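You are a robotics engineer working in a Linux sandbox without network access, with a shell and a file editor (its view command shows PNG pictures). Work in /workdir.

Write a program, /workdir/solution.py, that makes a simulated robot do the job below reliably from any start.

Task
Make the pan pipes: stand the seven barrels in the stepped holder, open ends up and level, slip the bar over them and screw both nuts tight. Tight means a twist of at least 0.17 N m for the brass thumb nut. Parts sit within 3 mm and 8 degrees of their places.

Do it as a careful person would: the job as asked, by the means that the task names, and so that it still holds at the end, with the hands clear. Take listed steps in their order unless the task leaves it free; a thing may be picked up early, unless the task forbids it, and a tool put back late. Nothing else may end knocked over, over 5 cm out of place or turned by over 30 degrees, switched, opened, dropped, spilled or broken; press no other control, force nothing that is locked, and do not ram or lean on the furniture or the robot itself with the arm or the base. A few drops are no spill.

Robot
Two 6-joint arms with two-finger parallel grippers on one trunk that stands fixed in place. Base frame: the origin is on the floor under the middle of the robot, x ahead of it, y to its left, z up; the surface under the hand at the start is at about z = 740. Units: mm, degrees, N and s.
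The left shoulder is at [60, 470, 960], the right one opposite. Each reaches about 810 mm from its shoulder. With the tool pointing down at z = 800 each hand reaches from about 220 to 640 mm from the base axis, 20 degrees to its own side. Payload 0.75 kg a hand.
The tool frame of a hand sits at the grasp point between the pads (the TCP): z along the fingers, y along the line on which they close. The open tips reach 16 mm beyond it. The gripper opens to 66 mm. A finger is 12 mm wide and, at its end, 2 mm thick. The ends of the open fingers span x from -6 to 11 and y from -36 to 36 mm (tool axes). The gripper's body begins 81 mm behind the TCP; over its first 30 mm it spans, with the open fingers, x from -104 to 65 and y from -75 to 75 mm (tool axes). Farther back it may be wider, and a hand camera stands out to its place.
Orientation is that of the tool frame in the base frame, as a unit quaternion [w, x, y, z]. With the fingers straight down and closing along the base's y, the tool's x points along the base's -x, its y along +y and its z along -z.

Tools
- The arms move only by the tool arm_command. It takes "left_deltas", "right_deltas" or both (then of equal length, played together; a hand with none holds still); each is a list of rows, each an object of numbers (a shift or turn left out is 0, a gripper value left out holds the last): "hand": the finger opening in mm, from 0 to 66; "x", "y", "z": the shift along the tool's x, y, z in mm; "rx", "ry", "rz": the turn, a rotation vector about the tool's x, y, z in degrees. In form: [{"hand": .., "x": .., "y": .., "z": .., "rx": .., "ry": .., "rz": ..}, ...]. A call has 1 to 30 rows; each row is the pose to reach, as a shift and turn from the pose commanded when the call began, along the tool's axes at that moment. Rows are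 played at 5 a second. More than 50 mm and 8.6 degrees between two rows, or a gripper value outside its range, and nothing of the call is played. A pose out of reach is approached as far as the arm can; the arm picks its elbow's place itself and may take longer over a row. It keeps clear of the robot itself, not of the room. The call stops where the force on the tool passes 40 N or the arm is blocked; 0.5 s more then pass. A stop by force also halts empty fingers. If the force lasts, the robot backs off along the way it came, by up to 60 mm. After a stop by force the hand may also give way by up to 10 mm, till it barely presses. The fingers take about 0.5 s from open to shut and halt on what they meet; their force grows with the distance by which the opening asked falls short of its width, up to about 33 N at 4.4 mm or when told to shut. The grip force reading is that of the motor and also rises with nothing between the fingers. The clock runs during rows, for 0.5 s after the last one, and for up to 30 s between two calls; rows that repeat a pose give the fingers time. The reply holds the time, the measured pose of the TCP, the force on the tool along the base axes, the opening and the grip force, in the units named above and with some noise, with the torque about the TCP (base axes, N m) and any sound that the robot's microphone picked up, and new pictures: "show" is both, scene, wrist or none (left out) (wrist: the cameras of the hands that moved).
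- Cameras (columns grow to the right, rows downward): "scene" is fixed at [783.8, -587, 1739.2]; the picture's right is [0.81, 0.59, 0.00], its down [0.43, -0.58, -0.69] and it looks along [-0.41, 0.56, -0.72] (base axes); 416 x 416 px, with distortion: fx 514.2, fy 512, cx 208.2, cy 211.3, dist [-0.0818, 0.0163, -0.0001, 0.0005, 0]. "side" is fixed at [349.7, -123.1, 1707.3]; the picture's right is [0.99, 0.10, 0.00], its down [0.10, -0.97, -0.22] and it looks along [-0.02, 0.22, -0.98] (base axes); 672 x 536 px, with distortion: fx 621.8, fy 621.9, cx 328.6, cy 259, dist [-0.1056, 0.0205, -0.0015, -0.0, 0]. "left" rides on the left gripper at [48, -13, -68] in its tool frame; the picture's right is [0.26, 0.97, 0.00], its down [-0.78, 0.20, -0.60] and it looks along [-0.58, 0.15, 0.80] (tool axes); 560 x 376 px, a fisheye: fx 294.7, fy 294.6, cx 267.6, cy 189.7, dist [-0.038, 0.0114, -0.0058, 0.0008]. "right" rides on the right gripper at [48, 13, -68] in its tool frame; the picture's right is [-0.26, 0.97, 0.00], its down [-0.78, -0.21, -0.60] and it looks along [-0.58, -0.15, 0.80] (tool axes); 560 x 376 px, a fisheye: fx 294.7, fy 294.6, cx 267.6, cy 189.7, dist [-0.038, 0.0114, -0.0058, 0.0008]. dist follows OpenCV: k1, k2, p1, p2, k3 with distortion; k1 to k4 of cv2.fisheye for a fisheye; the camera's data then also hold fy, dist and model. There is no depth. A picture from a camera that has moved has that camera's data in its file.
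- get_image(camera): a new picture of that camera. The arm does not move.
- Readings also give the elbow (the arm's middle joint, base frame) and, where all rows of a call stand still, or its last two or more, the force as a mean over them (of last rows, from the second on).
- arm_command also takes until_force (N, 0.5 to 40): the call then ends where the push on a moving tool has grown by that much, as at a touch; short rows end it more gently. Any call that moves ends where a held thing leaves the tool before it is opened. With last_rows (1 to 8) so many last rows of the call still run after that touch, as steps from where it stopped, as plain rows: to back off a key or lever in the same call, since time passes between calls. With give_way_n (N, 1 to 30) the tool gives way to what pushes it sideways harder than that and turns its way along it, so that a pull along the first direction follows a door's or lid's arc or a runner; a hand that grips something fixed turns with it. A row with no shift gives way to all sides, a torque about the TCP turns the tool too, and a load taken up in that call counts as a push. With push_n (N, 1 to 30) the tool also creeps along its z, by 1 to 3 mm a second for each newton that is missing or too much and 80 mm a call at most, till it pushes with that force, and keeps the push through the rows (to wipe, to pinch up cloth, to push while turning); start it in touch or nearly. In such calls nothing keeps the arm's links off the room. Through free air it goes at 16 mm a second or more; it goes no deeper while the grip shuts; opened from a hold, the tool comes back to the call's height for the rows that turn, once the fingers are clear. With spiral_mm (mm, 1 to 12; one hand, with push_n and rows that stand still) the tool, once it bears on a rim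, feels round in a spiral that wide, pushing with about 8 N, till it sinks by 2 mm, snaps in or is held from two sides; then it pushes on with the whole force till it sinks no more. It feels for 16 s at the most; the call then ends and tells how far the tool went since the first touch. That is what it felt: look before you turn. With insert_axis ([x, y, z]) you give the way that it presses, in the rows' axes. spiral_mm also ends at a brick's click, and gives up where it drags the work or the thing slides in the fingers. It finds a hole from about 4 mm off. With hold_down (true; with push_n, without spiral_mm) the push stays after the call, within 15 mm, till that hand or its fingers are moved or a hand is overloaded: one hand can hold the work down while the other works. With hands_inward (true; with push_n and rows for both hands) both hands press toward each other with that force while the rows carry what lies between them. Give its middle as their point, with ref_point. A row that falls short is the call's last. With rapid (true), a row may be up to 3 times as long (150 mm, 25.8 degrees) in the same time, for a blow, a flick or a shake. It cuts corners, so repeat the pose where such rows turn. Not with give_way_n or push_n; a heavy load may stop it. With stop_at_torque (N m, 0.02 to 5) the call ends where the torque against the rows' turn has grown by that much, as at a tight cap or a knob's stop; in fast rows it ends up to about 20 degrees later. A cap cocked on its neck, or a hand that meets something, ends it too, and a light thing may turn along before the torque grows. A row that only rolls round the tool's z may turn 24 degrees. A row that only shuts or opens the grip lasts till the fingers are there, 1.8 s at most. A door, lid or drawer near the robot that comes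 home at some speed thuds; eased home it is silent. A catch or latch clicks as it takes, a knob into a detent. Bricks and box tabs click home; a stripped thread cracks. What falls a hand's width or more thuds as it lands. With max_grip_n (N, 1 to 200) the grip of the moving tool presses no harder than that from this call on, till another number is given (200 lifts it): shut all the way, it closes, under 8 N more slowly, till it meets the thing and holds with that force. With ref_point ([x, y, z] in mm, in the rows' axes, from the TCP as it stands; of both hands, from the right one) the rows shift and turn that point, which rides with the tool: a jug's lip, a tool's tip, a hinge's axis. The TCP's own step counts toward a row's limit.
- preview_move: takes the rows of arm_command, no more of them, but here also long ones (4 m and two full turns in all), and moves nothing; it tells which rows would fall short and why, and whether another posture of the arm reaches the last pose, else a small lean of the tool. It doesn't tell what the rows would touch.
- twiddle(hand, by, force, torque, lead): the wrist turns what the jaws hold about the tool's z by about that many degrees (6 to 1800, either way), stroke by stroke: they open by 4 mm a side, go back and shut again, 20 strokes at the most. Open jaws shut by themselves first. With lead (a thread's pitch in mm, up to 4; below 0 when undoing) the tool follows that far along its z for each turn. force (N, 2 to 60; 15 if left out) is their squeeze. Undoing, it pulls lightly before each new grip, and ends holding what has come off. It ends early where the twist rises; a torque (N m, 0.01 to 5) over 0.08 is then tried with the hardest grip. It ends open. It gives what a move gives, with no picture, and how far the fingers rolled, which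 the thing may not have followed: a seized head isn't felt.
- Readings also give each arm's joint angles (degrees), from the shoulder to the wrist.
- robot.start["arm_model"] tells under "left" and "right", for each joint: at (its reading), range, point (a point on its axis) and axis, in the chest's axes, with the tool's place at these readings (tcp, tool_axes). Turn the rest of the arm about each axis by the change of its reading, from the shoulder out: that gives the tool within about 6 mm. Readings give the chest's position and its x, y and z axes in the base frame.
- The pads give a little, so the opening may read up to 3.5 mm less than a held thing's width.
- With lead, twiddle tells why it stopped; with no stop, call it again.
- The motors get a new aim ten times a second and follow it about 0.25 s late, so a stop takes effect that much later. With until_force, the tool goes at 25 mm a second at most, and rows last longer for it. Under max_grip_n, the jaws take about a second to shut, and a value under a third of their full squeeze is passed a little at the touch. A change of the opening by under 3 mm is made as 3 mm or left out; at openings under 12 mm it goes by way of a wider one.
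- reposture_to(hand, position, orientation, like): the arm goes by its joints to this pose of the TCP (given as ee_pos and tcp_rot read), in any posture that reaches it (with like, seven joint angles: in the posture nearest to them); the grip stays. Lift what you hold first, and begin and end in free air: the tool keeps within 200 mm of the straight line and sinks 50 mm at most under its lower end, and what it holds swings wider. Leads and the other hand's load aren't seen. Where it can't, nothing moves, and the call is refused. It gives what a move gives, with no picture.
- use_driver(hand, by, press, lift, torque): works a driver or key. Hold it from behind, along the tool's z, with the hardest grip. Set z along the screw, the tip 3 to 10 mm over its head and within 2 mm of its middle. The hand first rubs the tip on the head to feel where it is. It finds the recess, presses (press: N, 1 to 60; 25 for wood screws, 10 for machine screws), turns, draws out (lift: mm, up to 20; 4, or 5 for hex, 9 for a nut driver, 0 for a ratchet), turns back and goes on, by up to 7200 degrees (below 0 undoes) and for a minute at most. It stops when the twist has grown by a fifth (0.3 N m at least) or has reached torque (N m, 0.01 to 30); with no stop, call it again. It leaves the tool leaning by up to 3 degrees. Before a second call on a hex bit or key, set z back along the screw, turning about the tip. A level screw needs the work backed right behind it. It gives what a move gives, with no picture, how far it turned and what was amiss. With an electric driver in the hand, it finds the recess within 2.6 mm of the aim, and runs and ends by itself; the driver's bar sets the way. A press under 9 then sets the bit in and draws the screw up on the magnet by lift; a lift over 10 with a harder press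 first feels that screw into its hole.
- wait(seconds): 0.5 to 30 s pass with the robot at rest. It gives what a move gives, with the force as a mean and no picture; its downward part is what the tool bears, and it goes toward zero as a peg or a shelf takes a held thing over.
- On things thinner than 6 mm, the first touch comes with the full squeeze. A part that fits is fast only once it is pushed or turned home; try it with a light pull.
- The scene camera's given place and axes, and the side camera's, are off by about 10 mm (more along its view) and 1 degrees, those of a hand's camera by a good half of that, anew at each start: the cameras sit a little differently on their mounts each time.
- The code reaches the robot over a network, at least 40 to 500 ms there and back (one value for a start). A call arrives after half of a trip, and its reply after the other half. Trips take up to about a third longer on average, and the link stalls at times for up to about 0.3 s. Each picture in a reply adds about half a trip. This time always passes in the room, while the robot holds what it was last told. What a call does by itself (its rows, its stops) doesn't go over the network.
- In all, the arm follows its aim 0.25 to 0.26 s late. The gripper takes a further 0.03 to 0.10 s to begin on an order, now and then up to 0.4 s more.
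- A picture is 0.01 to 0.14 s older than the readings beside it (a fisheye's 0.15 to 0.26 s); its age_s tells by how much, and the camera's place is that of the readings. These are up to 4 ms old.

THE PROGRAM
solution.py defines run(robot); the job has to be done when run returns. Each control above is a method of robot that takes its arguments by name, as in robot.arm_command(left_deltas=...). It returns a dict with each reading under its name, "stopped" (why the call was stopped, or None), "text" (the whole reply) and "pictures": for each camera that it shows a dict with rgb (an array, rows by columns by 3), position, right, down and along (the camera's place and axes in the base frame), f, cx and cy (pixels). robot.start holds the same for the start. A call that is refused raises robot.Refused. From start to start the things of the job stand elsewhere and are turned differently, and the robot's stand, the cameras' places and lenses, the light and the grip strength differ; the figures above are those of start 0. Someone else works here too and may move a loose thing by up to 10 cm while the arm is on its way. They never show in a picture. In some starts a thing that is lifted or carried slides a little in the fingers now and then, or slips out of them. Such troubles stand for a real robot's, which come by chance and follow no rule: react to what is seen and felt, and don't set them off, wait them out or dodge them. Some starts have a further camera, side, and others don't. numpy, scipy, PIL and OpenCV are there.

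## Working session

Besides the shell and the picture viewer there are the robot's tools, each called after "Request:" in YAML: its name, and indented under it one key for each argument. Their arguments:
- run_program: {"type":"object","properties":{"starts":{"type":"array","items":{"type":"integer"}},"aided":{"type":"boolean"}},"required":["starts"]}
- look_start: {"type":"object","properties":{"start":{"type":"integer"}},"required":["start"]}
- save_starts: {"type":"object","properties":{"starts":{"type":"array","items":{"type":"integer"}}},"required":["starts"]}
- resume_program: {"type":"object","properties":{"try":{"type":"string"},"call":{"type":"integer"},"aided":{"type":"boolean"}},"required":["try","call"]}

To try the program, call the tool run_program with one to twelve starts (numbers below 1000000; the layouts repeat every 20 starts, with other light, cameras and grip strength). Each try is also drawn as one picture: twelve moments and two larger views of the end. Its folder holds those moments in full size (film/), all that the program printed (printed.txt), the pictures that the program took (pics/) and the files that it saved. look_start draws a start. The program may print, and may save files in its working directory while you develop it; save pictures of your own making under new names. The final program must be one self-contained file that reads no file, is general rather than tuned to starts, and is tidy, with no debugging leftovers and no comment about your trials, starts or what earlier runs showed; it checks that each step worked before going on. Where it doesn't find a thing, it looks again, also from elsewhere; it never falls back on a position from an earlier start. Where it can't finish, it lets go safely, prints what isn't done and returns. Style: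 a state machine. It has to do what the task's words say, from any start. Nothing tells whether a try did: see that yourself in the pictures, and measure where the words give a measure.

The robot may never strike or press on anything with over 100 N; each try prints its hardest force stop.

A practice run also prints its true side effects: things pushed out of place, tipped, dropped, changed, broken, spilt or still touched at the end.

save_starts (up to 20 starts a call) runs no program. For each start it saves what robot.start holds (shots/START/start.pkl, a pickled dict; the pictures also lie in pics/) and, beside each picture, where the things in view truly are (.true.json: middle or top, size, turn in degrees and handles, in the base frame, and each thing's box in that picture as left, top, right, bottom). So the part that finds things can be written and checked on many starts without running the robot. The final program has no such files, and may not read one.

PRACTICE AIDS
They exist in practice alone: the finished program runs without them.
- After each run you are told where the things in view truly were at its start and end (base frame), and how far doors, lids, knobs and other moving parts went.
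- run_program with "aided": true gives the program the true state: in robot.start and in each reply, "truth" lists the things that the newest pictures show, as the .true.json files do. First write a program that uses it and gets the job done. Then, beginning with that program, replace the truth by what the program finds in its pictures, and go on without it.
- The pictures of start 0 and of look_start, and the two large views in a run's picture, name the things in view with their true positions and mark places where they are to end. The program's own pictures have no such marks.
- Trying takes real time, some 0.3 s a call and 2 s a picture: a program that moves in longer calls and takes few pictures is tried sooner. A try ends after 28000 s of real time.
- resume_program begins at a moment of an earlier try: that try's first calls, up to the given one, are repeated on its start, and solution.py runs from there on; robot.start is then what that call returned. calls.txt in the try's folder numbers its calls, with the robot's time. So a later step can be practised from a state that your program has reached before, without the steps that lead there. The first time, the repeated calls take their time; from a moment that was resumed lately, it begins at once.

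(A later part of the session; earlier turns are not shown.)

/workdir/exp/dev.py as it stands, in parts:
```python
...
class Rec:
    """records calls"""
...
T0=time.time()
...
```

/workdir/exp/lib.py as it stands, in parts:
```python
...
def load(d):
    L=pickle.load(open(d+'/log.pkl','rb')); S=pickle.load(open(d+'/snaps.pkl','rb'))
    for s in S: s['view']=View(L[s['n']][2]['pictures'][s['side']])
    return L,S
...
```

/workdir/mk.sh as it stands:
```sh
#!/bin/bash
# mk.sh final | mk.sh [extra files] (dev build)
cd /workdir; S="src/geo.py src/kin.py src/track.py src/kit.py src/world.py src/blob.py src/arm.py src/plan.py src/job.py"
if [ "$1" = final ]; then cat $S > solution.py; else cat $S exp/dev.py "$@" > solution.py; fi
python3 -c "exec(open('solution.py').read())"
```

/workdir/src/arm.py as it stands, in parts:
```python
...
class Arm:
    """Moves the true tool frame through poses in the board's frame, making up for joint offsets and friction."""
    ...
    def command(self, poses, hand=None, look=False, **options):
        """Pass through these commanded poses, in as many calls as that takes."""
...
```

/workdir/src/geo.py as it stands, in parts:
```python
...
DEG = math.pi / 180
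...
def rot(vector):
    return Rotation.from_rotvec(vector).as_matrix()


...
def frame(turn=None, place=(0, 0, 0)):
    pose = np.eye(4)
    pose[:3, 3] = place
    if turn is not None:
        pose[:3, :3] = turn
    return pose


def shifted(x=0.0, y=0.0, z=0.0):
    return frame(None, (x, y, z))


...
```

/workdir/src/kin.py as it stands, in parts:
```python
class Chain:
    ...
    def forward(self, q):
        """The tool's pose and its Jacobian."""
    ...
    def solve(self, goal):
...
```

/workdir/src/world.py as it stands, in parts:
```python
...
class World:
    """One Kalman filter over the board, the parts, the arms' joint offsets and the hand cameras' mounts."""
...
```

```bash
cd /workdir && python3 - <<'E'
import pickle,numpy as np
np.set_printoptions(suppress=True,precision=2,linewidth=200,sign=' ',floatmode='fixed')
S=pickle.load(open('runs/020_start3/stairs.pkl','rb')); q0=S[0]['aim']
last=None
for s in S:
    if s['tag']!=last: print(s['tag']); last=s['tag']
    print(np.degrees(s['aim']-q0)[:5],' q',np.degrees(s['q']-q0)[:5],' lag',np.degrees(s['aim']-s['q'])[:5])
E
```

```text
start
[ 0.00  0.00  0.00  0.00  0.00]  q [-0.06 -0.26  0.41 -0.43  0.04]  lag [ 0.06  0.26 -0.41  0.43 -0.04]
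still
[ 0.00  0.00  0.00  0.00  0.00]  q [-0.06 -0.25  0.39 -0.43  0.03]  lag [ 0.06  0.25 -0.39  0.43 -0.03]
[ 0.00  0.00  0.00  0.00  0.00]  q [-0.05 -0.23  0.33 -0.43  0.06]  lag [ 0.05  0.23 -0.33  0.43 -0.06]
[ 0.00  0.00  0.00  0.00  0.00]  q [-0.05 -0.22  0.32 -0.42  0.05]  lag [ 0.05  0.22 -0.32  0.42 -0.05]
[ 0.00  0.00  0.00  0.00  0.00]  q [-0.05 -0.21  0.31 -0.42  0.04]  lag [ 0.05  0.21 -0.31  0.42 -0.04]
j5
[ 0.00  0.00  0.00  0.00  0.10]  q [-0.04 -0.21  0.30 -0.42  0.03]  lag [ 0.04  0.21 -0.30  0.42  0.07]
[ 0.00  0.00  0.00  0.00  0.20]  q [-0.04 -0.18  0.25 -0.42  0.06]  lag [ 0.04  0.18 -0.25  0.42  0.14]
[ 0.00  0.00  0.00  0.00  0.30]  q [-0.02 -0.19  0.23 -0.36  0.40]  lag [ 0.02  0.19 -0.23  0.36 -0.10]
[ 0.00  0.00  0.00  0.00  0.40]  q [-0.02 -0.18  0.23 -0.36  0.39]  lag [ 0.02  0.18 -0.23  0.36  0.01]
[ 0.00  0.00  0.00  0.00  0.50]  q [-0.04 -0.17  0.21 -0.31  0.37]  lag [ 0.04  0.17 -0.21  0.31  0.13]
[ 0.00  0.00  0.00  0.00  0.60]  q [-0.03 -0.17  0.24 -0.31  0.32]  lag [ 0.03  0.17 -0.24  0.31  0.28]
[ 0.00  0.00  0.00  0.00  0.70]  q [-0.02 -0.15  0.19 -0.45  0.68]  lag [ 0.02  0.15 -0.19  0.45  0.02]
[ 0.00  0.00  0.00  0.00  0.80]  q [-0.03 -0.10  0.02 -0.40  0.88]  lag [ 0.03  0.10 -0.02  0.40 -0.08]
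[ 0.00  0.00  0.00  0.00  0.90]  q [-0.02 -0.09 -0.00 -0.33  0.98]  lag [ 0.02  0.09  0.00  0.33 -0.08]
[ 0.00  0.00  0.00  0.00  1.00]  q [-0.05  0.03 -0.10 -0.33  1.11]  lag [ 0.05 -0.03  0.10  0.33 -0.11]
[ 0.00  0.00  0.00  0.00  1.10]  q [-0.05  0.03 -0.11 -0.33  1.10]  lag [ 0.05 -0.03  0.11  0.33 -0.00]
[ 0.00  0.00  0.00  0.00  1.20]  q [-0.05  0.02 -0.08 -0.34  0.95]  lag [ 0.05 -0.02  0.08  0.34  0.25]
[ 0.00  0.00  0.00  0.00  1.30]  q [-0.05  0.04 -0.08 -0.34  0.94]  lag [ 0.05 -0.04  0.08  0.34  0.36]
[ 0.00  0.00  0.00  0.00  1.40]  q [-0.05  0.05 -0.08 -0.33  0.97]  lag [ 0.05 -0.05  0.08  0.33  0.43]
[ 0.00  0.00  0.00  0.00  1.30]  q [-0.06  0.06 -0.07 -0.33  0.97]  lag [ 0.06 -0.06  0.07  0.33  0.33]
[ 0.00  0.00  0.00  0.00  1.20]  q [-0.05  0.06 -0.06 -0.33  0.97]  lag [ 0.05 -0.06  0.06  0.33  0.23]
[ 0.00  0.00  0.00  0.00  1.10]  q [-0.04  0.08 -0.08 -0.32  1.05]  lag [ 0.04 -0.08  0.08  0.32  0.05]
[ 0.00  0.00  0.00  0.00  1.00]  q [-0.03  0.08 -0.18 -0.32  1.22]  lag [ 0.03 -0.08  0.18  0.32 -0.22]
[ 0.00  0.00  0.00  0.00  0.90]  q [-0.06  0.09 -0.20 -0.33  1.20]  lag [ 0.06 -0.09  0.20  0.33 -0.30]
[ 0.00  0.00  0.00  0.00  0.80]  q [-0.06  0.09 -0.20 -0.33  1.20]  lag [ 0.06 -0.09  0.20  0.33 -0.40]
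[ 0.00  0.00  0.00  0.00  0.70]  q [-0.06  0.20 -0.59 -0.34  1.40]  lag [ 0.06 -0.20  0.59  0.34 -0.70]
[ 0.00  0.00  0.00  0.00  0.60]  q [-0.04  0.24 -0.66 -0.33  1.24]  lag [ 0.04 -0.24  0.66  0.33 -0.64]
[ 0.00  0.00  0.00  0.00  0.50]  q [-0.07  0.23 -0.65 -0.30  0.93]  lag [ 0.07 -0.23  0.65  0.30 -0.43]
[ 0.00  0.00  0.00  0.00  0.40]  q [-0.07  0.26 -0.68 -0.30  0.93]  lag [ 0.07 -0.26  0.68  0.30 -0.53]
[ 0.00  0.00  0.00  0.00  0.30]  q [-0.07  0.27 -0.68 -0.30  0.93]  lag [ 0.07 -0.27  0.68  0.30 -0.63]
[ 0.00  0.00  0.00  0.00  0.20]  q [-0.06  0.28 -0.51 -0.31  0.40]  lag [ 0.06 -0.28  0.51  0.31 -0.20]
[ 0.00  0.00  0.00  0.00  0.10]  q [-0.06  0.29 -0.50 -0.31  0.39]  lag [ 0.06 -0.29  0.50  0.31 -0.29]
[ 0.00  0.00  0.00  0.00  0.00]  q [-0.06  0.29 -0.50 -0.31  0.39]  lag [ 0.06 -0.29  0.50  0.31 -0.39]
[ 0.00  0.00  0.00  0.00  0.10]  q [-0.06  0.30 -0.50 -0.31  0.39]  lag [ 0.06 -0.30  0.50  0.31 -0.29]
[ 0.00  0.00  0.00  0.00  0.20]  q [-0.06  0.30 -0.50 -0.31  0.39]  lag [ 0.06 -0.30  0.50  0.31 -0.19]
[ 0.00  0.00  0.00  0.00  0.30]  q [-0.05  0.30 -0.49 -0.31  0.39]  lag [ 0.05 -0.30  0.49  0.31 -0.09]
[ 0.00  0.00  0.00  0.00  0.40]  q [-0.05  0.31 -0.48 -0.31  0.39]  lag [ 0.05 -0.31  0.48  0.31  0.01]
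[ 0.00  0.00  0.00  0.00  0.50]  q [-0.05  0.28 -0.42 -0.31  0.36]  lag [ 0.05 -0.28  0.42  0.31  0.14]
[ 0.00  0.00  0.00  0.00  0.60]  q [-0.06  0.27 -0.36 -0.41  0.75]  lag [ 0.06 -0.27  0.36  0.41 -0.15]
[ 0.00  0.00  0.00  0.00  0.70]  q [-0.06  0.28 -0.38 -0.41  0.79]  lag [ 0.06 -0.28  0.38  0.41 -0.09]
[ 0.00  0.00  0.00  0.00  0.80]  q [-0.03  0.29 -0.40 -0.34  1.10]  lag [ 0.03 -0.29  0.40  0.34 -0.30]
[ 0.00  0.00  0.00  0.00  0.90]  q [-0.02  0.29 -0.39 -0.33  1.10]  lag [ 0.02 -0.29  0.39  0.33 -0.20]
[ 0.00  0.00  0.00  0.00  1.00]  q [-0.02  0.28 -0.38 -0.34  1.01]  lag [ 0.02 -0.28  0.38  0.34 -0.01]
[ 0.00  0.00  0.00  0.00  1.10]  q [-0.01  0.30 -0.38 -0.34  1.03]  lag [ 0.01 -0.30  0.38  0.34  0.07]
[ 0.00  0.00  0.00  0.00  1.20]  q [-0.03  0.30 -0.31 -0.22  1.20]  lag [ 0.03 -0.30  0.31  0.22 -0.00]
[ 0.00  0.00  0.00  0.00  1.30]  q [-0.02  0.30 -0.31 -0.22  1.26]  lag [ 0.02 -0.30  0.31  0.22  0.04]
[ 0.00  0.00  0.00  0.00  1.40]  q [-0.02  0.30 -0.31 -0.22  1.26]  lag [ 0.02 -0.30  0.31  0.22  0.14]
j3
[ 0.00  0.00  0.15  0.00  1.40]  q [-0.03  0.29 -0.33 -0.41  1.79]  lag [ 0.03 -0.29  0.48  0.41 -0.39]
[ 0.00  0.00  0.30  0.00  1.40]  q [-0.04  0.28 -0.30 -0.37  1.70]  lag [ 0.04 -0.28  0.60  0.37 -0.30]
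[ 0.00  0.00  0.45  0.00  1.40]  q [-0.02  0.32 -0.17 -0.30  1.62]  lag [ 0.02 -0.32  0.62  0.30 -0.22]
[ 0.00  0.00  0.60  0.00  1.40]  q [-0.02  0.30 -0.10 -0.30  1.59]  lag [ 0.02 -0.30  0.70  0.30 -0.19]
[ 0.00  0.00  0.75  0.00  1.40]  q [-0.02  0.31  0.64 -0.34  1.11]  lag [ 0.02 -0.31  0.11  0.34  0.29]
[ 0.00  0.00  0.90  0.00  1.40]  q [-0.01  0.28  0.70 -0.22  1.50]  lag [ 0.01 -0.28  0.20  0.22 -0.10]
[ 0.00  0.00  1.05  0.00  1.40]  q [-0.03  0.28  0.80 -0.23  1.29]  lag [ 0.03 -0.28  0.25  0.23  0.11]
[ 0.00  0.00  1.20  0.00  1.40]  q [-0.06  0.30  1.00 -0.31  1.61]  lag [ 0.06 -0.30  0.20  0.31 -0.21]
[ 0.00  0.00  1.35  0.00  1.40]  q [-0.03  0.29  1.01 -0.37  1.69]  lag [ 0.03 -0.29  0.34  0.37 -0.29]
[ 0.00  0.00  1.50  0.00  1.40]  q [-0.03  0.30  1.01 -0.38  1.51]  lag [ 0.03 -0.30  0.49  0.38 -0.11]
[ 0.00  0.00  1.65  0.00  1.40]  q [-0.02  0.30  1.09 -0.31  1.62]  lag [ 0.02 -0.30  0.56  0.31 -0.22]
[ 0.00  0.00  1.80  0.00  1.40]  q [-0.05  0.26  1.24 -0.26  1.44]  lag [ 0.05 -0.26  0.56  0.26 -0.04]
[ 0.00  0.00  1.95  0.00  1.40]  q [-0.03  0.29  1.75 -0.30  1.14]  lag [ 0.03 -0.29  0.20  0.30  0.26]
[ 0.00  0.00  2.10  0.00  1.40]  q [-0.06  0.30  1.73 -0.39  1.45]  lag [ 0.06 -0.30  0.37  0.39 -0.05]
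[ 0.00  0.00  1.95  0.00  1.40]  q [-0.05  0.30  1.72 -0.38  1.72]  lag [ 0.05 -0.30  0.23  0.38 -0.32]
[ 0.00  0.00  1.80  0.00  1.40]  q [-0.04  0.30  1.72 -0.38  1.51]  lag [ 0.04 -0.30  0.08  0.38 -0.11]
[ 0.00  0.00  1.65  0.00  1.40]  q [-0.02  0.28  1.71 -0.43  1.69]  lag [ 0.02 -0.28 -0.06  0.43 -0.29]
[ 0.00  0.00  1.50  0.00  1.40]  q [-0.02  0.31  1.10 -0.39  2.10]  lag [ 0.02 -0.31  0.40  0.39 -0.70]
[ 0.00  0.00  1.35  0.00  1.40]  q [-0.03  0.31  1.11 -0.42  1.68]  lag [ 0.03 -0.31  0.24  0.42 -0.28]
[ 0.00  0.00  1.20  0.00  1.40]  q [-0.03  0.35  0.91 -0.42  1.79]  lag [ 0.03 -0.35  0.29  0.42 -0.39]
[ 0.00  0.00  1.05  0.00  1.40]  q [-0.03  0.36  0.82 -0.42  1.88]  lag [ 0.03 -0.36  0.23  0.42 -0.48]
[ 0.00  0.00  0.90  0.00  1.40]  q [-0.03  0.31  0.87 -0.36  1.65]  lag [ 0.03 -0.31  0.03  0.36 -0.25]
[ 0.00  0.00  0.75  0.00  1.40]  q [-0.02  0.31  0.86 -0.36  1.65]  lag [ 0.02 -0.31 -0.11  0.36 -0.25]
[ 0.00  0.00  0.60  0.00  1.40]  q [-0.02  0.36  0.62 -0.43  1.69]  lag [ 0.02 -0.36 -0.02  0.43 -0.29]
[ 0.00  0.00  0.45  0.00  1.40]  q [-0.03  0.38  0.10 -0.38  1.90]  lag [ 0.03 -0.38  0.35  0.38 -0.50]
[ 0.00  0.00  0.30  0.00  1.40]  q [-0.01  0.36 -0.19 -0.40  1.62]  lag [ 0.01 -0.36  0.49  0.40 -0.22]
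[ 0.00  0.00  0.15  0.00  1.40]  q [-0.01  0.37 -0.20 -0.41  1.51]  lag [ 0.01 -0.37  0.35  0.41 -0.11]
[ 0.00  0.00  0.00  0.00  1.40]  q [-0.02  0.38 -0.41 -0.41  1.81]  lag [ 0.02 -0.38  0.41  0.41 -0.41]
[ 0.00  0.00  0.15  0.00  1.40]  q [-0.01  0.37 -0.40 -0.42  1.71]  lag [ 0.01 -0.37  0.55  0.42 -0.31]
[ 0.00  0.00  0.30  0.00  1.40]  q [-0.03  0.33 -0.12 -0.36  1.39]  lag [ 0.03 -0.33  0.42  0.36  0.01]
[ 0.00  0.00  0.45  0.00  1.40]  q [ 0.01  0.36 -0.12 -0.36  1.52]  lag [-0.01 -0.36  0.57  0.36 -0.12]
[ 0.00  0.00  0.60  0.00  1.40]  q [-0.01  0.37  0.03 -0.30  1.42]  lag [ 0.01 -0.37  0.57  0.30 -0.02]
[ 0.00  0.00  0.75  0.00  1.40]  q [ 0.01  0.38  0.52 -0.34  1.13]  lag [-0.01 -0.38  0.23  0.34  0.27]
[ 0.00  0.00  0.90  0.00  1.40]  q [-0.02  0.37  0.54 -0.23  1.51]  lag [ 0.02 -0.37  0.36  0.23 -0.11]
[ 0.00  0.00  1.05  0.00  1.40]  q [-0.02  0.35  0.71 -0.23  1.32]  lag [ 0.02 -0.35  0.34  0.23  0.08]
[ 0.00  0.00  1.20  0.00  1.40]  q [-0.03  0.34  1.01 -0.37  1.51]  lag [ 0.03 -0.34  0.19  0.37 -0.11]
[ 0.00  0.00  1.35  0.00  1.40]  q [-0.03  0.35  0.99 -0.37  1.50]  lag [ 0.03 -0.35  0.36  0.37 -0.10]
[ 0.00  0.00  1.50  0.00  1.40]  q [-0.03  0.35  1.08 -0.31  1.51]  lag [ 0.03 -0.35  0.42  0.31 -0.11]
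[ 0.00  0.00  1.65  0.00  1.40]  q [-0.04  0.35  1.10 -0.26  1.51]  lag [ 0.04 -0.35  0.55  0.26 -0.11]
[ 0.00  0.00  1.80  0.00  1.40]  q [-0.03  0.32  1.41 -0.26  1.23]  lag [ 0.03 -0.32  0.39  0.26  0.17]
[ 0.00  0.00  1.95  0.00  1.40]  q [-0.06  0.35  1.39 -0.19  1.42]  lag [ 0.06 -0.35  0.56  0.19 -0.02]
[ 0.00  0.00  2.10  0.00  1.40]  q [-0.05  0.35  1.60 -0.34  1.44]  lag [ 0.05 -0.35  0.50  0.34 -0.04]
j2
[ 0.00  0.15  2.10  0.00  1.40]  q [-0.05  0.36  1.60 -0.34  1.43]  lag [ 0.05 -0.21  0.50  0.34 -0.03]
[ 0.00  0.30  2.10  0.00  1.40]  q [-0.04  0.29  2.07 -0.34  0.95]  lag [ 0.04  0.01  0.03  0.34  0.45]
[ 0.00  0.45  2.10  0.00  1.40]  q [-0.05  0.40  2.05 -0.11  1.42]  lag [ 0.05  0.05  0.05  0.11 -0.02]
[ 0.00  0.60  2.10  0.00  1.40]  q [-0.03  0.46  2.03 -0.15  1.46]  lag [ 0.03  0.14  0.07  0.15 -0.06]
[ 0.00  0.75  2.10  0.00  1.40]  q [-0.03  0.47  2.03 -0.31  1.45]  lag [ 0.03  0.28  0.07  0.31 -0.05]
[ 0.00  0.90  2.10  0.00  1.40]  q [-0.04  0.68  2.03 -0.31  1.42]  lag [ 0.04  0.22  0.07  0.31 -0.02]
[ 0.00  1.05  2.10  0.00  1.40]  q [-0.02  0.71  2.04 -0.31  1.23]  lag [ 0.02  0.34  0.06  0.31  0.17]
[ 0.00  1.20  2.10  0.00  1.40]  q [-0.06  0.87  2.11 -0.31  1.29]  lag [ 0.06  0.33 -0.01  0.31  0.11]
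[ 0.00  1.35  2.10  0.00  1.40]  q [-0.06  0.92  2.12 -0.31  1.19]  lag [ 0.06  0.43 -0.02  0.31  0.21]
[ 0.00  1.50  2.10  0.00  1.40]  q [-0.02  1.37  2.01 -0.34  1.62]  lag [ 0.02  0.13  0.09  0.34 -0.22]
[ 0.00  1.65  2.10  0.00  1.40]  q [-0.02  1.37  2.02 -0.34  1.41]  lag [ 0.02  0.28  0.08  0.34 -0.01]
[ 0.00  1.80  2.10  0.00  1.40]  q [-0.03  1.39  2.02 -0.30  1.13]  lag [ 0.03  0.41  0.08  0.30  0.27]
[ 0.00  1.95  2.10  0.00  1.40]  q [-0.04  1.49  2.05 -0.35  1.35]  lag [ 0.04  0.46  0.05  0.35  0.05]
[ 0.00  2.10  2.10  0.00  1.40]  q [-0.03  1.49  2.07 -0.35  1.25]  lag [ 0.03  0.61  0.03  0.35  0.15]
[ 0.00  1.95  2.10  0.00  1.40]  q [-0.02  1.50  2.11 -0.40  1.23]  lag [ 0.02  0.45 -0.01  0.40  0.17]
[ 0.00  1.80  2.10  0.00  1.40]  q [-0.03  1.51  2.12 -0.38  1.33]  lag [ 0.03  0.29 -0.02  0.38  0.07]
[ 0.00  1.65  2.10  0.00  1.40]  q [ 0.01  1.58  2.03 -0.30  1.74]  lag [-0.01  0.07  0.07  0.30 -0.34]
[ 0.00  1.50  2.10  0.00  1.40]  q [-0.00  1.58  1.74 -0.32  1.83]  lag [ 0.00 -0.08  0.36  0.32 -0.43]
[ 0.00  1.35  2.10  0.00  1.40]  q [-0.01  1.59  1.72 -0.26  1.92]  lag [ 0.01 -0.24  0.38  0.26 -0.52]
[ 0.00  1.20  2.10  0.00  1.40]  q [-0.02  1.60  1.71 -0.26  1.91]  lag [ 0.02 -0.40  0.39  0.26 -0.51]
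[ 0.00  1.05  2.10  0.00  1.40]  q [-0.00  1.60  1.85 -0.28  1.34]  lag [ 0.00 -0.55  0.25  0.28  0.06]
[ 0.00  0.90  2.10  0.00  1.40]  q [ 0.00  1.60  1.83 -0.28  1.39]  lag [-0.00 -0.70  0.27  0.28  0.01]
[ 0.00  0.75  2.10  0.00  1.40]  q [-0.01  1.56  1.86 -0.27  1.54]  lag [ 0.01 -0.81  0.24  0.27 -0.14]
[ 0.00  0.60  2.10  0.00  1.40]  q [ 0.00  1.56  1.94 -0.32  1.54]  lag [-0.00 -0.96  0.16  0.32 -0.14]
[ 0.00  0.45  2.10  0.00  1.40]  q [-0.01  1.56  1.83 -0.30  2.06]  lag [ 0.01 -1.11  0.27  0.30 -0.66]
[ 0.00  0.30  2.10  0.00  1.40]  q [-0.01  1.30  2.02 -0.23  1.22]  lag [ 0.01 -1.00  0.08  0.23  0.18]
[ 0.00  0.15  2.10  0.00  1.40]  q [-0.01  1.28  2.02 -0.21  1.82]  lag [ 0.01 -1.13  0.08  0.21 -0.42]
[ 0.00  0.00  2.10  0.00  1.40]  q [-0.00  1.26  2.00 -0.21  1.83]  lag [ 0.00 -1.26  0.10  0.21 -0.43]
[ 0.00  0.15  2.10  0.00  1.40]  q [ 0.00  1.22  2.02 -0.23  1.72]  lag [-0.00 -1.07  0.08  0.23 -0.32]
[ 0.00  0.30  2.10  0.00  1.40]  q [-0.01  1.21  2.03 -0.23  1.59]  lag [ 0.01 -0.91  0.07  0.23 -0.19]
[ 0.00  0.45  2.10  0.00  1.40]  q [-0.04  1.19  2.03 -0.17  1.53]  lag [ 0.04 -0.74  0.07  0.17 -0.13]
[ 0.00  0.60  2.10  0.00  1.40]  q [-0.02  1.20  1.96 -0.23  1.53]  lag [ 0.02 -0.60  0.14  0.23 -0.13]
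[ 0.00  0.75  2.10  0.00  1.40]  q [-0.02  1.21  1.90 -0.24  1.41]  lag [ 0.02 -0.46  0.20  0.24 -0.01]
[ 0.00  0.90  2.10  0.00  1.40]  q [-0.05  1.21  1.84 -0.18  1.56]  lag [ 0.05 -0.31  0.26  0.18 -0.16]
[ 0.00  1.05  2.10  0.00  1.40]  q [-0.03  1.20  1.95 -0.25  1.11]  lag [ 0.03 -0.15  0.15  0.25  0.29]
[ 0.00  1.20  2.10  0.00  1.40]  q [-0.03  1.19  2.01 -0.39  1.39]  lag [ 0.03  0.01  0.09  0.39  0.01]
[ 0.00  1.35  2.10  0.00  1.40]  q [-0.03  1.27  1.92 -0.33  1.72]  lag [ 0.03  0.08  0.18  0.33 -0.32]
[ 0.00  1.50  2.10  0.00  1.40]  q [-0.03  1.28  1.92 -0.34  1.40]  lag [ 0.03  0.22  0.18  0.34 -0.00]
[ 0.00  1.65  2.10  0.00  1.40]  q [-0.05  1.28  1.94 -0.30  1.19]  lag [ 0.05  0.37  0.16  0.30  0.21]
[ 0.00  1.80  2.10  0.00  1.40]  q [-0.04  1.48  1.90 -0.33  1.51]  lag [ 0.04  0.32  0.20  0.33 -0.11]
[ 0.00  1.95  2.10  0.00  1.40]  q [-0.03  1.66  1.91 -0.32  1.49]  lag [ 0.03  0.29  0.19  0.32 -0.09]
[ 0.00  2.10  2.10  0.00  1.40]  q [-0.02  1.75  1.91 -0.32  1.40]  lag [ 0.02  0.35  0.19  0.32 -0.00]
j1
[ 0.08  2.10  2.10  0.00  1.40]  q [-0.06  2.01  1.92 -0.31  1.79]  lag [ 0.14  0.09  0.18  0.31 -0.39]
[ 0.16  2.10  2.10  0.00  1.40]  q [-0.04  2.02  1.91 -0.36  1.79]  lag [ 0.20  0.08  0.19  0.36 -0.39]
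[ 0.24  2.10  2.10  0.00  1.40]  q [-0.04  2.03  2.02 -0.32  1.30]  lag [ 0.28  0.07  0.08  0.32  0.10]
[ 0.32  2.10  2.10  0.00  1.40]  q [-0.03  2.02  2.06 -0.31  1.25]  lag [ 0.35  0.08  0.04  0.31  0.15]
[ 0.40  2.10  2.10  0.00  1.40]  q [ 0.01  1.99  2.20 -0.30  1.19]  lag [ 0.39  0.11 -0.10  0.30  0.21]
[ 0.48  2.10  2.10  0.00  1.40]  q [ 0.06  2.00  2.21 -0.32  1.18]  lag [ 0.42  0.10 -0.11  0.32  0.22]
[ 0.56  2.10  2.10  0.00  1.40]  q [ 0.19  2.02  2.21 -0.29  1.21]  lag [ 0.37  0.08 -0.11  0.29  0.19]
[ 0.64  2.10  2.10  0.00  1.40]  q [ 0.20  2.03  2.22 -0.29  1.21]  lag [ 0.44  0.07 -0.12  0.29  0.19]
[ 0.72  2.10  2.10  0.00  1.40]  q [ 0.22  2.06  2.18 -0.29  1.32]  lag [ 0.50  0.04 -0.08  0.29  0.08]
[ 0.80  2.10  2.10  0.00  1.40]  q [ 0.25  2.06  2.18 -0.30  1.31]  lag [ 0.55  0.04 -0.08  0.30  0.09]
[ 0.88  2.10  2.10  0.00  1.40]  q [ 0.39  2.04  2.21 -0.30  1.34]  lag [ 0.49  0.06 -0.11  0.30  0.06]
[ 0.96  2.10  2.10  0.00  1.40]  q [ 0.40  2.05  2.21 -0.25  1.33]  lag [ 0.56  0.05 -0.11  0.25  0.07]
[ 1.04  2.10  2.10  0.00  1.40]  q [ 0.67  2.07  2.17 -0.25  1.20]  lag [ 0.37  0.03 -0.07  0.25  0.20]
[ 1.12  2.10  2.10  0.00  1.40]  q [ 0.70  2.05  2.19 -0.20  1.00]  lag [ 0.42  0.05 -0.09  0.20  0.40]
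[ 1.04  2.10  2.10  0.00  1.40]  q [ 0.71  2.06  2.20 -0.20  1.00]  lag [ 0.33  0.04 -0.10  0.20  0.40]
[ 0.96  2.10  2.10  0.00  1.40]  q [ 0.74  2.06  2.20 -0.25  1.11]  lag [ 0.22  0.04 -0.10  0.25  0.29]
[ 0.88  2.10  2.10  0.00  1.40]  q [ 0.74  2.06  2.20 -0.25  1.11]  lag [ 0.14  0.04 -0.10  0.25  0.29]
[ 0.80  2.10  2.10  0.00  1.40]  q [ 0.74  2.06  2.20 -0.25  1.11]  lag [ 0.06  0.04 -0.10  0.25  0.29]
[ 0.72  2.10  2.10  0.00  1.40]  q [ 0.75  2.07  2.20 -0.26  1.10]  lag [-0.03  0.03 -0.10  0.26  0.30]
[ 0.64  2.10  2.10  0.00  1.40]  q [ 0.74  2.07  2.22 -0.25  1.04]  lag [-0.10  0.03 -0.12  0.25  0.36]
[ 0.56  2.10  2.10  0.00  1.40]  q [ 0.73  2.08  2.23 -0.25  1.04]  lag [-0.17  0.02 -0.13  0.25  0.36]
[ 0.48  2.10  2.10  0.00  1.40]  q [ 0.73  2.10  2.28 -0.17  1.19]  lag [-0.25  0.00 -0.18  0.17  0.21]
[ 0.40  2.10  2.10  0.00  1.40]  q [ 0.56  2.08  2.26 -0.19  1.36]  lag [-0.16  0.02 -0.16  0.19  0.04]
[ 0.32  2.10  2.10  0.00  1.40]  q [ 0.51  2.09  2.23 -0.18  1.41]  lag [-0.19  0.01 -0.13  0.18 -0.01]
[ 0.24  2.10  2.10  0.00  1.40]  q [ 0.49  2.09  2.22 -0.18  1.41]  lag [-0.25  0.01 -0.12  0.18 -0.01]
[ 0.16  2.10  2.10  0.00  1.40]  q [ 0.29  2.10  2.18 -0.13  1.39]  lag [-0.13 -0.00 -0.08  0.13  0.01]
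[ 0.08  2.10  2.10  0.00  1.40]  q [ 0.27  2.10  2.18 -0.14  1.39]  lag [-0.19 -0.00 -0.08  0.14  0.01]
[ 0.00  2.10  2.10  0.00  1.40]  q [ 0.13  2.10  2.23 -0.10  1.33]  lag [-0.13  0.00 -0.13  0.10  0.07]
[ 0.08  2.10  2.10  0.00  1.40]  q [ 0.14  2.09  2.26 -0.16  1.24]  lag [-0.06  0.01 -0.16  0.16  0.16]
[ 0.16  2.10  2.10  0.00  1.40]  q [ 0.13  2.07  2.32 -0.16  1.21]  lag [ 0.03  0.03 -0.22  0.16  0.19]
[ 0.24  2.10  2.10  0.00  1.40]  q [ 0.12  2.07  2.32 -0.15  1.21]  lag [ 0.12  0.03 -0.22  0.15  0.19]
[ 0.32  2.10  2.10  0.00  1.40]  q [ 0.12  2.06  2.32 -0.14  1.22]  lag [ 0.20  0.04 -0.22  0.14  0.18]
[ 0.40  2.10  2.10  0.00  1.40]  q [ 0.11  2.08  2.32 -0.09  1.24]  lag [ 0.29  0.02 -0.22  0.09  0.16]
[ 0.48  2.10  2.10  0.00  1.40]  q [ 0.12  2.08  2.32 -0.10  1.24]  lag [ 0.36  0.02 -0.22  0.10  0.16]
[ 0.56  2.10  2.10  0.00  1.40]  q [ 0.13  2.09  2.31 -0.11  1.24]  lag [ 0.43  0.01 -0.21  0.11  0.16]
[ 0.64  2.10  2.10  0.00  1.40]  q [ 0.13  2.11  2.26 -0.11  1.27]  lag [ 0.51 -0.01 -0.16  0.11  0.13]
[ 0.72  2.10  2.10  0.00  1.40]  q [ 0.40  2.07  2.32 -0.42  1.12]  lag [ 0.32  0.03 -0.22  0.42  0.28]
[ 0.80  2.10  2.10  0.00  1.40]  q [ 0.40  2.07  2.33 -0.42  1.12]  lag [ 0.40  0.03 -0.23  0.42  0.28]
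[ 0.88  2.10  2.10  0.00  1.40]  q [ 0.55  2.07  2.30 -0.41  1.22]  lag [ 0.33  0.03 -0.20  0.41  0.18]
[ 0.96  2.10  2.10  0.00  1.40]  q [ 0.56  2.09  2.26 -0.40  1.26]  lag [ 0.40  0.01 -0.16  0.40  0.14]
[ 1.04  2.10  2.10  0.00  1.40]  q [ 0.68  2.11  2.31 -0.39  1.19]  lag [ 0.36 -0.01 -0.21  0.39  0.21]
[ 1.12  2.10  2.10  0.00  1.40]  q [ 0.70  2.09  2.35 -0.40  1.01]  lag [ 0.42  0.01 -0.25  0.40  0.39]
j4
[ 1.12  2.10  2.10  0.10  1.40]  q [ 0.77  2.12  2.32 -0.41  0.92]  lag [ 0.35 -0.02 -0.22  0.51  0.48]
[ 1.12  2.10  2.10  0.20  1.40]  q [ 0.83  2.12  2.32 -0.41  0.91]  lag [ 0.29 -0.02 -0.22  0.61  0.49]
[ 1.12  2.10  2.10  0.30  1.40]  q [ 0.85  2.10  2.34 -0.41  0.93]  lag [ 0.27 -0.00 -0.24  0.71  0.47]
[ 1.12  2.10  2.10  0.40  1.40]  q [ 0.90  2.12  2.33 -0.28  1.29]  lag [ 0.22 -0.02 -0.23  0.68  0.11]
[ 1.12  2.10  2.10  0.50  1.40]  q [ 0.91  2.09  2.33  0.03  1.14]  lag [ 0.21  0.01 -0.23  0.47  0.26]
[ 1.12  2.10  2.10  0.60  1.40]  q [ 0.90  2.08  2.34  0.08  1.10]  lag [ 0.22  0.02 -0.24  0.52  0.30]
[ 1.12  2.10  2.10  0.70  1.40]  q [ 0.90  2.08  2.33  0.08  1.10]  lag [ 0.22  0.02 -0.23  0.62  0.30]
[ 1.12  2.10  2.10  0.80  1.40]  q [ 0.88  2.10  2.33  0.13  1.02]  lag [ 0.24  0.00 -0.23  0.67  0.38]
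[ 1.12  2.10  2.10  0.90  1.40]  q [ 0.94  2.11  2.33  0.62  1.20]  lag [ 0.18 -0.01 -0.23  0.28  0.20]
[ 1.12  2.10  2.10  1.00  1.40]  q [ 0.96  2.12  2.31  0.62  1.20]  lag [ 0.16 -0.02 -0.21  0.38  0.20]
[ 1.12  2.10  2.10  1.10  1.40]  q [ 0.94  2.12  2.31  0.67  1.20]  lag [ 0.18 -0.02 -0.21  0.43  0.20]
[ 1.12  2.10  2.10  1.20  1.40]  q [ 0.94  2.13  2.32  0.67  1.19]  lag [ 0.18 -0.03 -0.22  0.53  0.21]
[ 1.12  2.10  2.10  1.30  1.40]  q [ 0.95  2.12  2.32  0.67  1.19]  lag [ 0.17 -0.02 -0.22  0.63  0.21]
[ 1.12  2.10  2.10  1.40  1.40]  q [ 0.96  2.13  2.31  0.68  1.19]  lag [ 0.16 -0.03 -0.21  0.72  0.21]
[ 1.12  2.10  2.10  1.30  1.40]  q [ 0.96  2.14  2.29  0.68  1.31]  lag [ 0.16 -0.04 -0.19  0.62  0.09]
[ 1.12  2.10  2.10  1.20  1.40]  q [ 0.97  2.17  2.21  0.68  1.40]  lag [ 0.15 -0.07 -0.11  0.52  0.00]
[ 1.12  2.10  2.10  1.10  1.40]  q [ 0.98  2.17  2.20  0.68  1.40]  lag [ 0.14 -0.07 -0.10  0.42  0.00]
[ 1.12  2.10  2.10  1.00  1.40]  q [ 0.98  2.17  2.19  0.69  1.39]  lag [ 0.14 -0.07 -0.09  0.31  0.01]
[ 1.12  2.10  2.10  0.90  1.40]  q [ 0.98  2.16  2.19  0.69  1.40]  lag [ 0.14 -0.06 -0.09  0.21  0.00]
[ 1.12  2.10  2.10  0.80  1.40]  q [ 0.99  2.17  2.18  0.69  1.39]  lag [ 0.13 -0.07 -0.08  0.11  0.01]
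[ 1.12  2.10  2.10  0.70  1.40]  q [ 1.00  2.18  2.12  0.31  1.50]  lag [ 0.12 -0.08 -0.02  0.39 -0.10]
[ 1.12  2.10  2.10  0.60  1.40]  q [ 1.00  2.19  2.01  0.31  1.59]  lag [ 0.12 -0.09  0.09  0.29 -0.19]
[ 1.12  2.10  2.10  0.50  1.40]  q [ 1.00  2.20  1.99  0.31  1.59]  lag [ 0.12 -0.10  0.11  0.19 -0.19]
[ 1.12  2.10  2.10  0.40  1.40]  q [ 0.99  2.19  1.99  0.32  1.48]  lag [ 0.13 -0.09  0.11  0.08 -0.08]
[ 1.12  2.10  2.10  0.30  1.40]  q [ 1.02  2.19  2.00 -0.01  1.40]  lag [ 0.10 -0.09  0.10  0.31  0.00]
[ 1.12  2.10  2.10  0.20  1.40]  q [ 1.02  2.20  2.01 -0.01  1.39]  lag [ 0.10 -0.10  0.09  0.21  0.01]
[ 1.12  2.10  2.10  0.10  1.40]  q [ 1.02  2.20  2.01 -0.01  1.39]  lag [ 0.10 -0.10  0.09  0.11  0.01]
[ 1.12  2.10  2.10  0.00  1.40]  q [ 1.02  2.20  2.01 -0.01  1.39]  lag [ 0.10 -0.10  0.09  0.01  0.01]
[ 1.12  2.10  2.10  0.10  1.40]  q [ 1.02  2.20  2.01 -0.01  1.39]  lag [ 0.10 -0.10  0.09  0.11  0.01]
[ 1.12  2.10  2.10  0.20  1.40]  q [ 1.02  2.21  2.01 -0.01  1.38]  lag [ 0.10 -0.11  0.09  0.21  0.02]
[ 1.12  2.10  2.10  0.30  1.40]  q [ 1.02  2.21  2.02 -0.01  1.43]  lag [ 0.10 -0.11  0.08  0.31 -0.03]
[ 1.12  2.10  2.10  0.40  1.40]  q [ 1.01  2.27  1.91 -0.01  1.52]  lag [ 0.11 -0.17  0.19  0.41 -0.12]
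[ 1.12  2.10  2.10  0.50  1.40]  q [ 1.01  2.25  1.92 -0.01  1.53]  lag [ 0.11 -0.15  0.18  0.51 -0.13]
[ 1.12  2.10  2.10  0.60  1.40]  q [ 1.04  2.26  1.92 -0.07  1.32]  lag [ 0.08 -0.16  0.18  0.67  0.08]
[ 1.12  2.10  2.10  0.70  1.40]  q [ 1.03  2.24  1.97 -0.02  1.32]  lag [ 0.09 -0.14  0.13  0.72  0.08]
[ 1.12  2.10  2.10  0.80  1.40]  q [ 0.99  2.22  1.99  0.52  1.42]  lag [ 0.13 -0.12  0.11  0.28 -0.02]
[ 1.12  2.10  2.10  0.90  1.40]  q [ 0.99  2.23  1.97  0.52  1.48]  lag [ 0.13 -0.13  0.13  0.38 -0.08]
[ 1.12  2.10  2.10  1.00  1.40]  q [ 1.01  2.26  1.93  0.47  1.56]  lag [ 0.11 -0.16  0.17  0.53 -0.16]
[ 1.12  2.10  2.10  1.10  1.40]  q [ 1.01  2.23  1.98  0.47  1.52]  lag [ 0.11 -0.13  0.12  0.63 -0.12]
[ 1.12  2.10  2.10  1.20  1.40]  q [ 1.02  2.23  1.98  0.48  1.52]  lag [ 0.10 -0.13  0.12  0.72 -0.12]
[ 1.12  2.10  2.10  1.30  1.40]  q [ 1.00  2.26  1.97  0.98  1.10]  lag [ 0.12 -0.16  0.13  0.32  0.30]
[ 1.12  2.10  2.10  1.40  1.40]  q [ 1.00  2.27  1.98  0.99  1.10]  lag [ 0.12 -0.17  0.12  0.41  0.30]
down
[ 1.12  2.12  2.20  1.40  1.28]  q [ 1.01  2.21  2.20  0.99  0.97]  lag [ 0.11 -0.10  0.00  0.41  0.31]
[ 1.12  2.13  2.31  1.40  1.16]  q [ 1.01  2.22  2.35  0.99  0.82]  lag [ 0.11 -0.08 -0.04  0.41  0.34]
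[ 1.12  2.15  2.41  1.40  1.04]  q [ 1.02  2.20  2.41  0.99  0.79]  lag [ 0.10 -0.05  0.00  0.41  0.25]
[ 1.12  2.17  2.51  1.40  0.92]  q [ 1.01  2.20  2.79  0.99  0.49]  lag [ 0.11 -0.03 -0.28  0.41  0.43]
[ 1.12  2.19  2.62  1.40  0.80]  q [ 1.01  2.19  2.82  0.99  0.39]  lag [ 0.11 -0.01 -0.20  0.41  0.40]
[ 1.12  2.21  2.72  1.40  0.68]  q [ 1.01  2.20  3.26  0.99  0.10]  lag [ 0.11  0.01 -0.54  0.41  0.57]
[ 1.12  2.22  2.82  1.40  0.56]  q [ 1.01  2.20  3.27  0.99  0.10]  lag [ 0.11  0.02 -0.45  0.41  0.46]
[ 1.12  2.24  2.92  1.40  0.44]  q [ 1.01  2.18  3.32  0.99  0.07]  lag [ 0.11  0.07 -0.40  0.41  0.37]
[ 1.12  2.26  3.02  1.40  0.32]  q [ 1.02  2.18  3.35  0.99 -0.10]  lag [ 0.10  0.08 -0.33  0.41  0.41]
[ 1.12  2.28  3.12  1.40  0.20]  q [ 1.02  2.19  3.36  1.00 -0.06]  lag [ 0.10  0.09 -0.24  0.40  0.26]
[ 1.12  2.30  3.22  1.40  0.08]  q [ 1.03  2.19  3.39  1.00 -0.11]  lag [ 0.09  0.11 -0.17  0.40  0.19]
[ 1.12  2.32  3.32  1.40 -0.04]  q [ 1.02  2.20  3.42  1.04 -0.32]  lag [ 0.10  0.13 -0.10  0.36  0.28]
[ 1.12  2.34  3.41  1.40 -0.16]  q [ 1.02  2.17  3.81  0.99 -0.59]  lag [ 0.10  0.18 -0.40  0.41  0.43]
[ 1.12  2.37  3.51  1.40 -0.28]  q [ 1.03  2.19  4.04  1.00 -0.76]  lag [ 0.09  0.17 -0.53  0.40  0.49]
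[ 1.12  2.39  3.61  1.40 -0.39]  q [ 1.03  2.17  4.44  1.00 -1.08]  lag [ 0.09  0.22 -0.83  0.40  0.69]
[ 1.12  2.41  3.70  1.40 -0.51]  q [ 1.03  2.15  4.49  1.00 -1.12]  lag [ 0.09  0.26 -0.78  0.40  0.61]
[ 1.12  2.43  3.80  1.40 -0.63]  q [ 1.04  2.17  4.48  0.98 -1.19]  lag [ 0.08  0.27 -0.68  0.42  0.56]
[ 1.12  2.45  3.89  1.40 -0.75]  q [ 1.05  2.17  4.49  0.99 -1.19]  lag [ 0.07  0.28 -0.60  0.41  0.45]
[ 1.12  2.48  3.99  1.40 -0.86]  q [ 1.05  2.16  4.53  0.99 -1.24]  lag [ 0.07  0.32 -0.54  0.41  0.38]
[ 1.12  2.50  4.08  1.40 -0.98]  q [ 1.05  2.15  4.58  0.98 -1.39]  lag [ 0.07  0.35 -0.50  0.42  0.41]
[ 1.12  2.52  4.17  1.40 -1.10]  q [ 1.03  2.13  4.62  1.02 -1.58]  lag [ 0.09  0.39 -0.45  0.38  0.49]
[ 1.12  2.55  4.27  1.40 -1.21]  q [ 1.03  2.14  4.63  1.02 -1.58]  lag [ 0.09  0.41 -0.36  0.38  0.37]
[ 1.12  2.57  4.36  1.40 -1.33]  q [ 1.07  2.16  4.62  0.98 -1.66]  lag [ 0.05  0.41 -0.26  0.42  0.33]
[ 1.12  2.60  4.45  1.40 -1.44]  q [ 1.05  2.15  4.68  1.03 -1.70]  lag [ 0.07  0.45 -0.23  0.37  0.26]
[ 1.12  2.62  4.54  1.40 -1.56]  q [ 1.04  2.16  5.10  1.03 -2.11]  lag [ 0.08  0.46 -0.56  0.38  0.55]
[ 1.12  2.65  4.63  1.40 -1.67]  q [ 1.06  2.15  5.43  1.03 -2.39]  lag [ 0.06  0.50 -0.80  0.37  0.72]
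[ 1.12  2.67  4.72  1.40 -1.79]  q [ 1.06  2.14  5.49  1.03 -2.43]  lag [ 0.06  0.53 -0.77  0.37  0.64]
[ 1.12  2.70  4.81  1.40 -1.90]  q [ 1.08  2.15  5.47  0.99 -2.40]  lag [ 0.04  0.54 -0.67  0.42  0.49]
[ 1.12  2.72  4.90  1.40 -2.02]  q [ 1.06  2.15  5.49  1.03 -2.50]  lag [ 0.06  0.57 -0.60  0.37  0.48]
[ 1.12  2.75  4.99  1.40 -2.13]  q [ 1.09  2.16  5.50  0.98 -2.61]  lag [ 0.03  0.58 -0.51  0.42  0.48]
```

```bash
cd /workdir && cat > exp/f2.py <<'E'

def run(robot):
    robot=Rec(robot); w=World(); a=Arm(robot,w,'left'); out=[]
    def go(T,tag,rows=1):
        a.command([T]*rows); out.append(dict(tag=tag,aim=a.chain.solve(T),q=a.q.copy(),T=T,t=robot.t))
    try:
        for name,q in (('A',[0,40,50,0,90,0.]),('B',[0,40,50,0,90,45.])):
            q=np.radians(q); q0=a.chain.solve(a.aim)
            a.command([a.chain.forward(q0+(q-q0)*k/20)[0] for k in range(1,21)]); T0=T=a.aim; go(T,'start',3)
            for st,n in ((.1,25),(.3,12),(.7,8),(1.1,6))[:4 if name=='A' else 2]:
                for k in range(n):
                    T=frame(rot([st*DEG,0,0])@T[:3,:3],T[:3,3]); go(T,f'{name} roll {st}')
            T=T0; go(T,'back',3); T=shifted(x=-8)@T; go(T,'in',3)
            for st,n in ((.15,30),(.4,16),(1.3,8))[:3 if name=='A' else 2]:
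                for k in range(n):
                    T=shifted(x=-st)@T; go(T,f'{name} x {st}')
            T=T0; go(T,'back',3); T=shifted(z=-12)@T; go(T,'in',3)
            for st,n in ((.3,30),):
                for k in range(n):
                    T=shifted(z=-st)@T; go(T,f'{name} z {st}')
    except Exception: print(traceback.format_exc())
    pickle.dump(out,open('stairs.pkl','wb')); pickle.dump(robot.log,open('log.pkl','wb'))
E
./mk.sh exp/f2.py
```

```text
(no output)
```

Request:
run_program:
  starts: [3]

```text
start 3: the program ran to its end; ended at 266 s after 260 calls; force stops 0; side effects: none; picture: runs/021_start3/film.png
truly, at the start (base frame, mm): red felt pen barrel middle [408.0, 205.0, 806.0], turned -90.0 degrees; orange felt pen barrel middle [348.0, -145.0, 800.0], turned -90.0 degrees; yellow felt pen barrel middle [408.0, -115.0, 794.0], turned -90.0 degrees; green felt pen barrel middle [408.0, 265.0, 792.0], turned -90.0 degrees; blue felt pen barrel middle [288.0, 175.0, 788.0], turned -90.0 degrees; purple felt pen barrel middle [348.0, 235.0, 784.0], turned -90.0 degrees; pink felt pen barrel middle [408.0, -175.0, 780.0], turned -90.0 degrees; slotted brown bar middle [298.0, 25.0, 763.0], turned -90.0 degrees; brass thumb nut middle [300.0, 236.0, 758.0], turned -54.0 degrees; brass thumb nut middle [285.0, -249.0, 747.0], turned 85.0 degrees; stepped pipe holder middle [393.0, 45.0, 806.0], turned -90.0 degrees; pan pipes kit board middle [348.0, 45.0, 758.0], turned -90.0 degrees
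truly, at the end (base frame, mm): red felt pen barrel middle [408.0, 205.0, 806.0], turned -90.0 degrees; orange felt pen barrel middle [348.0, -145.0, 800.0], turned -90.0 degrees; yellow felt pen barrel middle [408.0, -115.0, 794.0], turned -90.0 degrees; green felt pen barrel middle [408.0, 265.0, 792.0], turned -90.0 degrees; blue felt pen barrel middle [288.0, 175.0, 788.0], turned -90.0 degrees; purple felt pen barrel middle [348.0, 235.0, 784.0], turned -90.0 degrees; pink felt pen barrel middle [408.0, -175.0, 780.0], turned -90.0 degrees; slotted brown bar middle [298.0, 25.0, 763.0], turned -90.0 degrees; brass thumb nut middle [300.0, 236.0, 758.0], turned -54.0 degrees; brass thumb nut middle [285.0, -249.0, 747.0], turned 85.0 degrees; stepped pipe holder middle [393.0, 45.0, 806.0], turned -90.0 degrees; pan pipes kit board middle [348.0, 45.0, 758.0], turned -90.0 degrees
```

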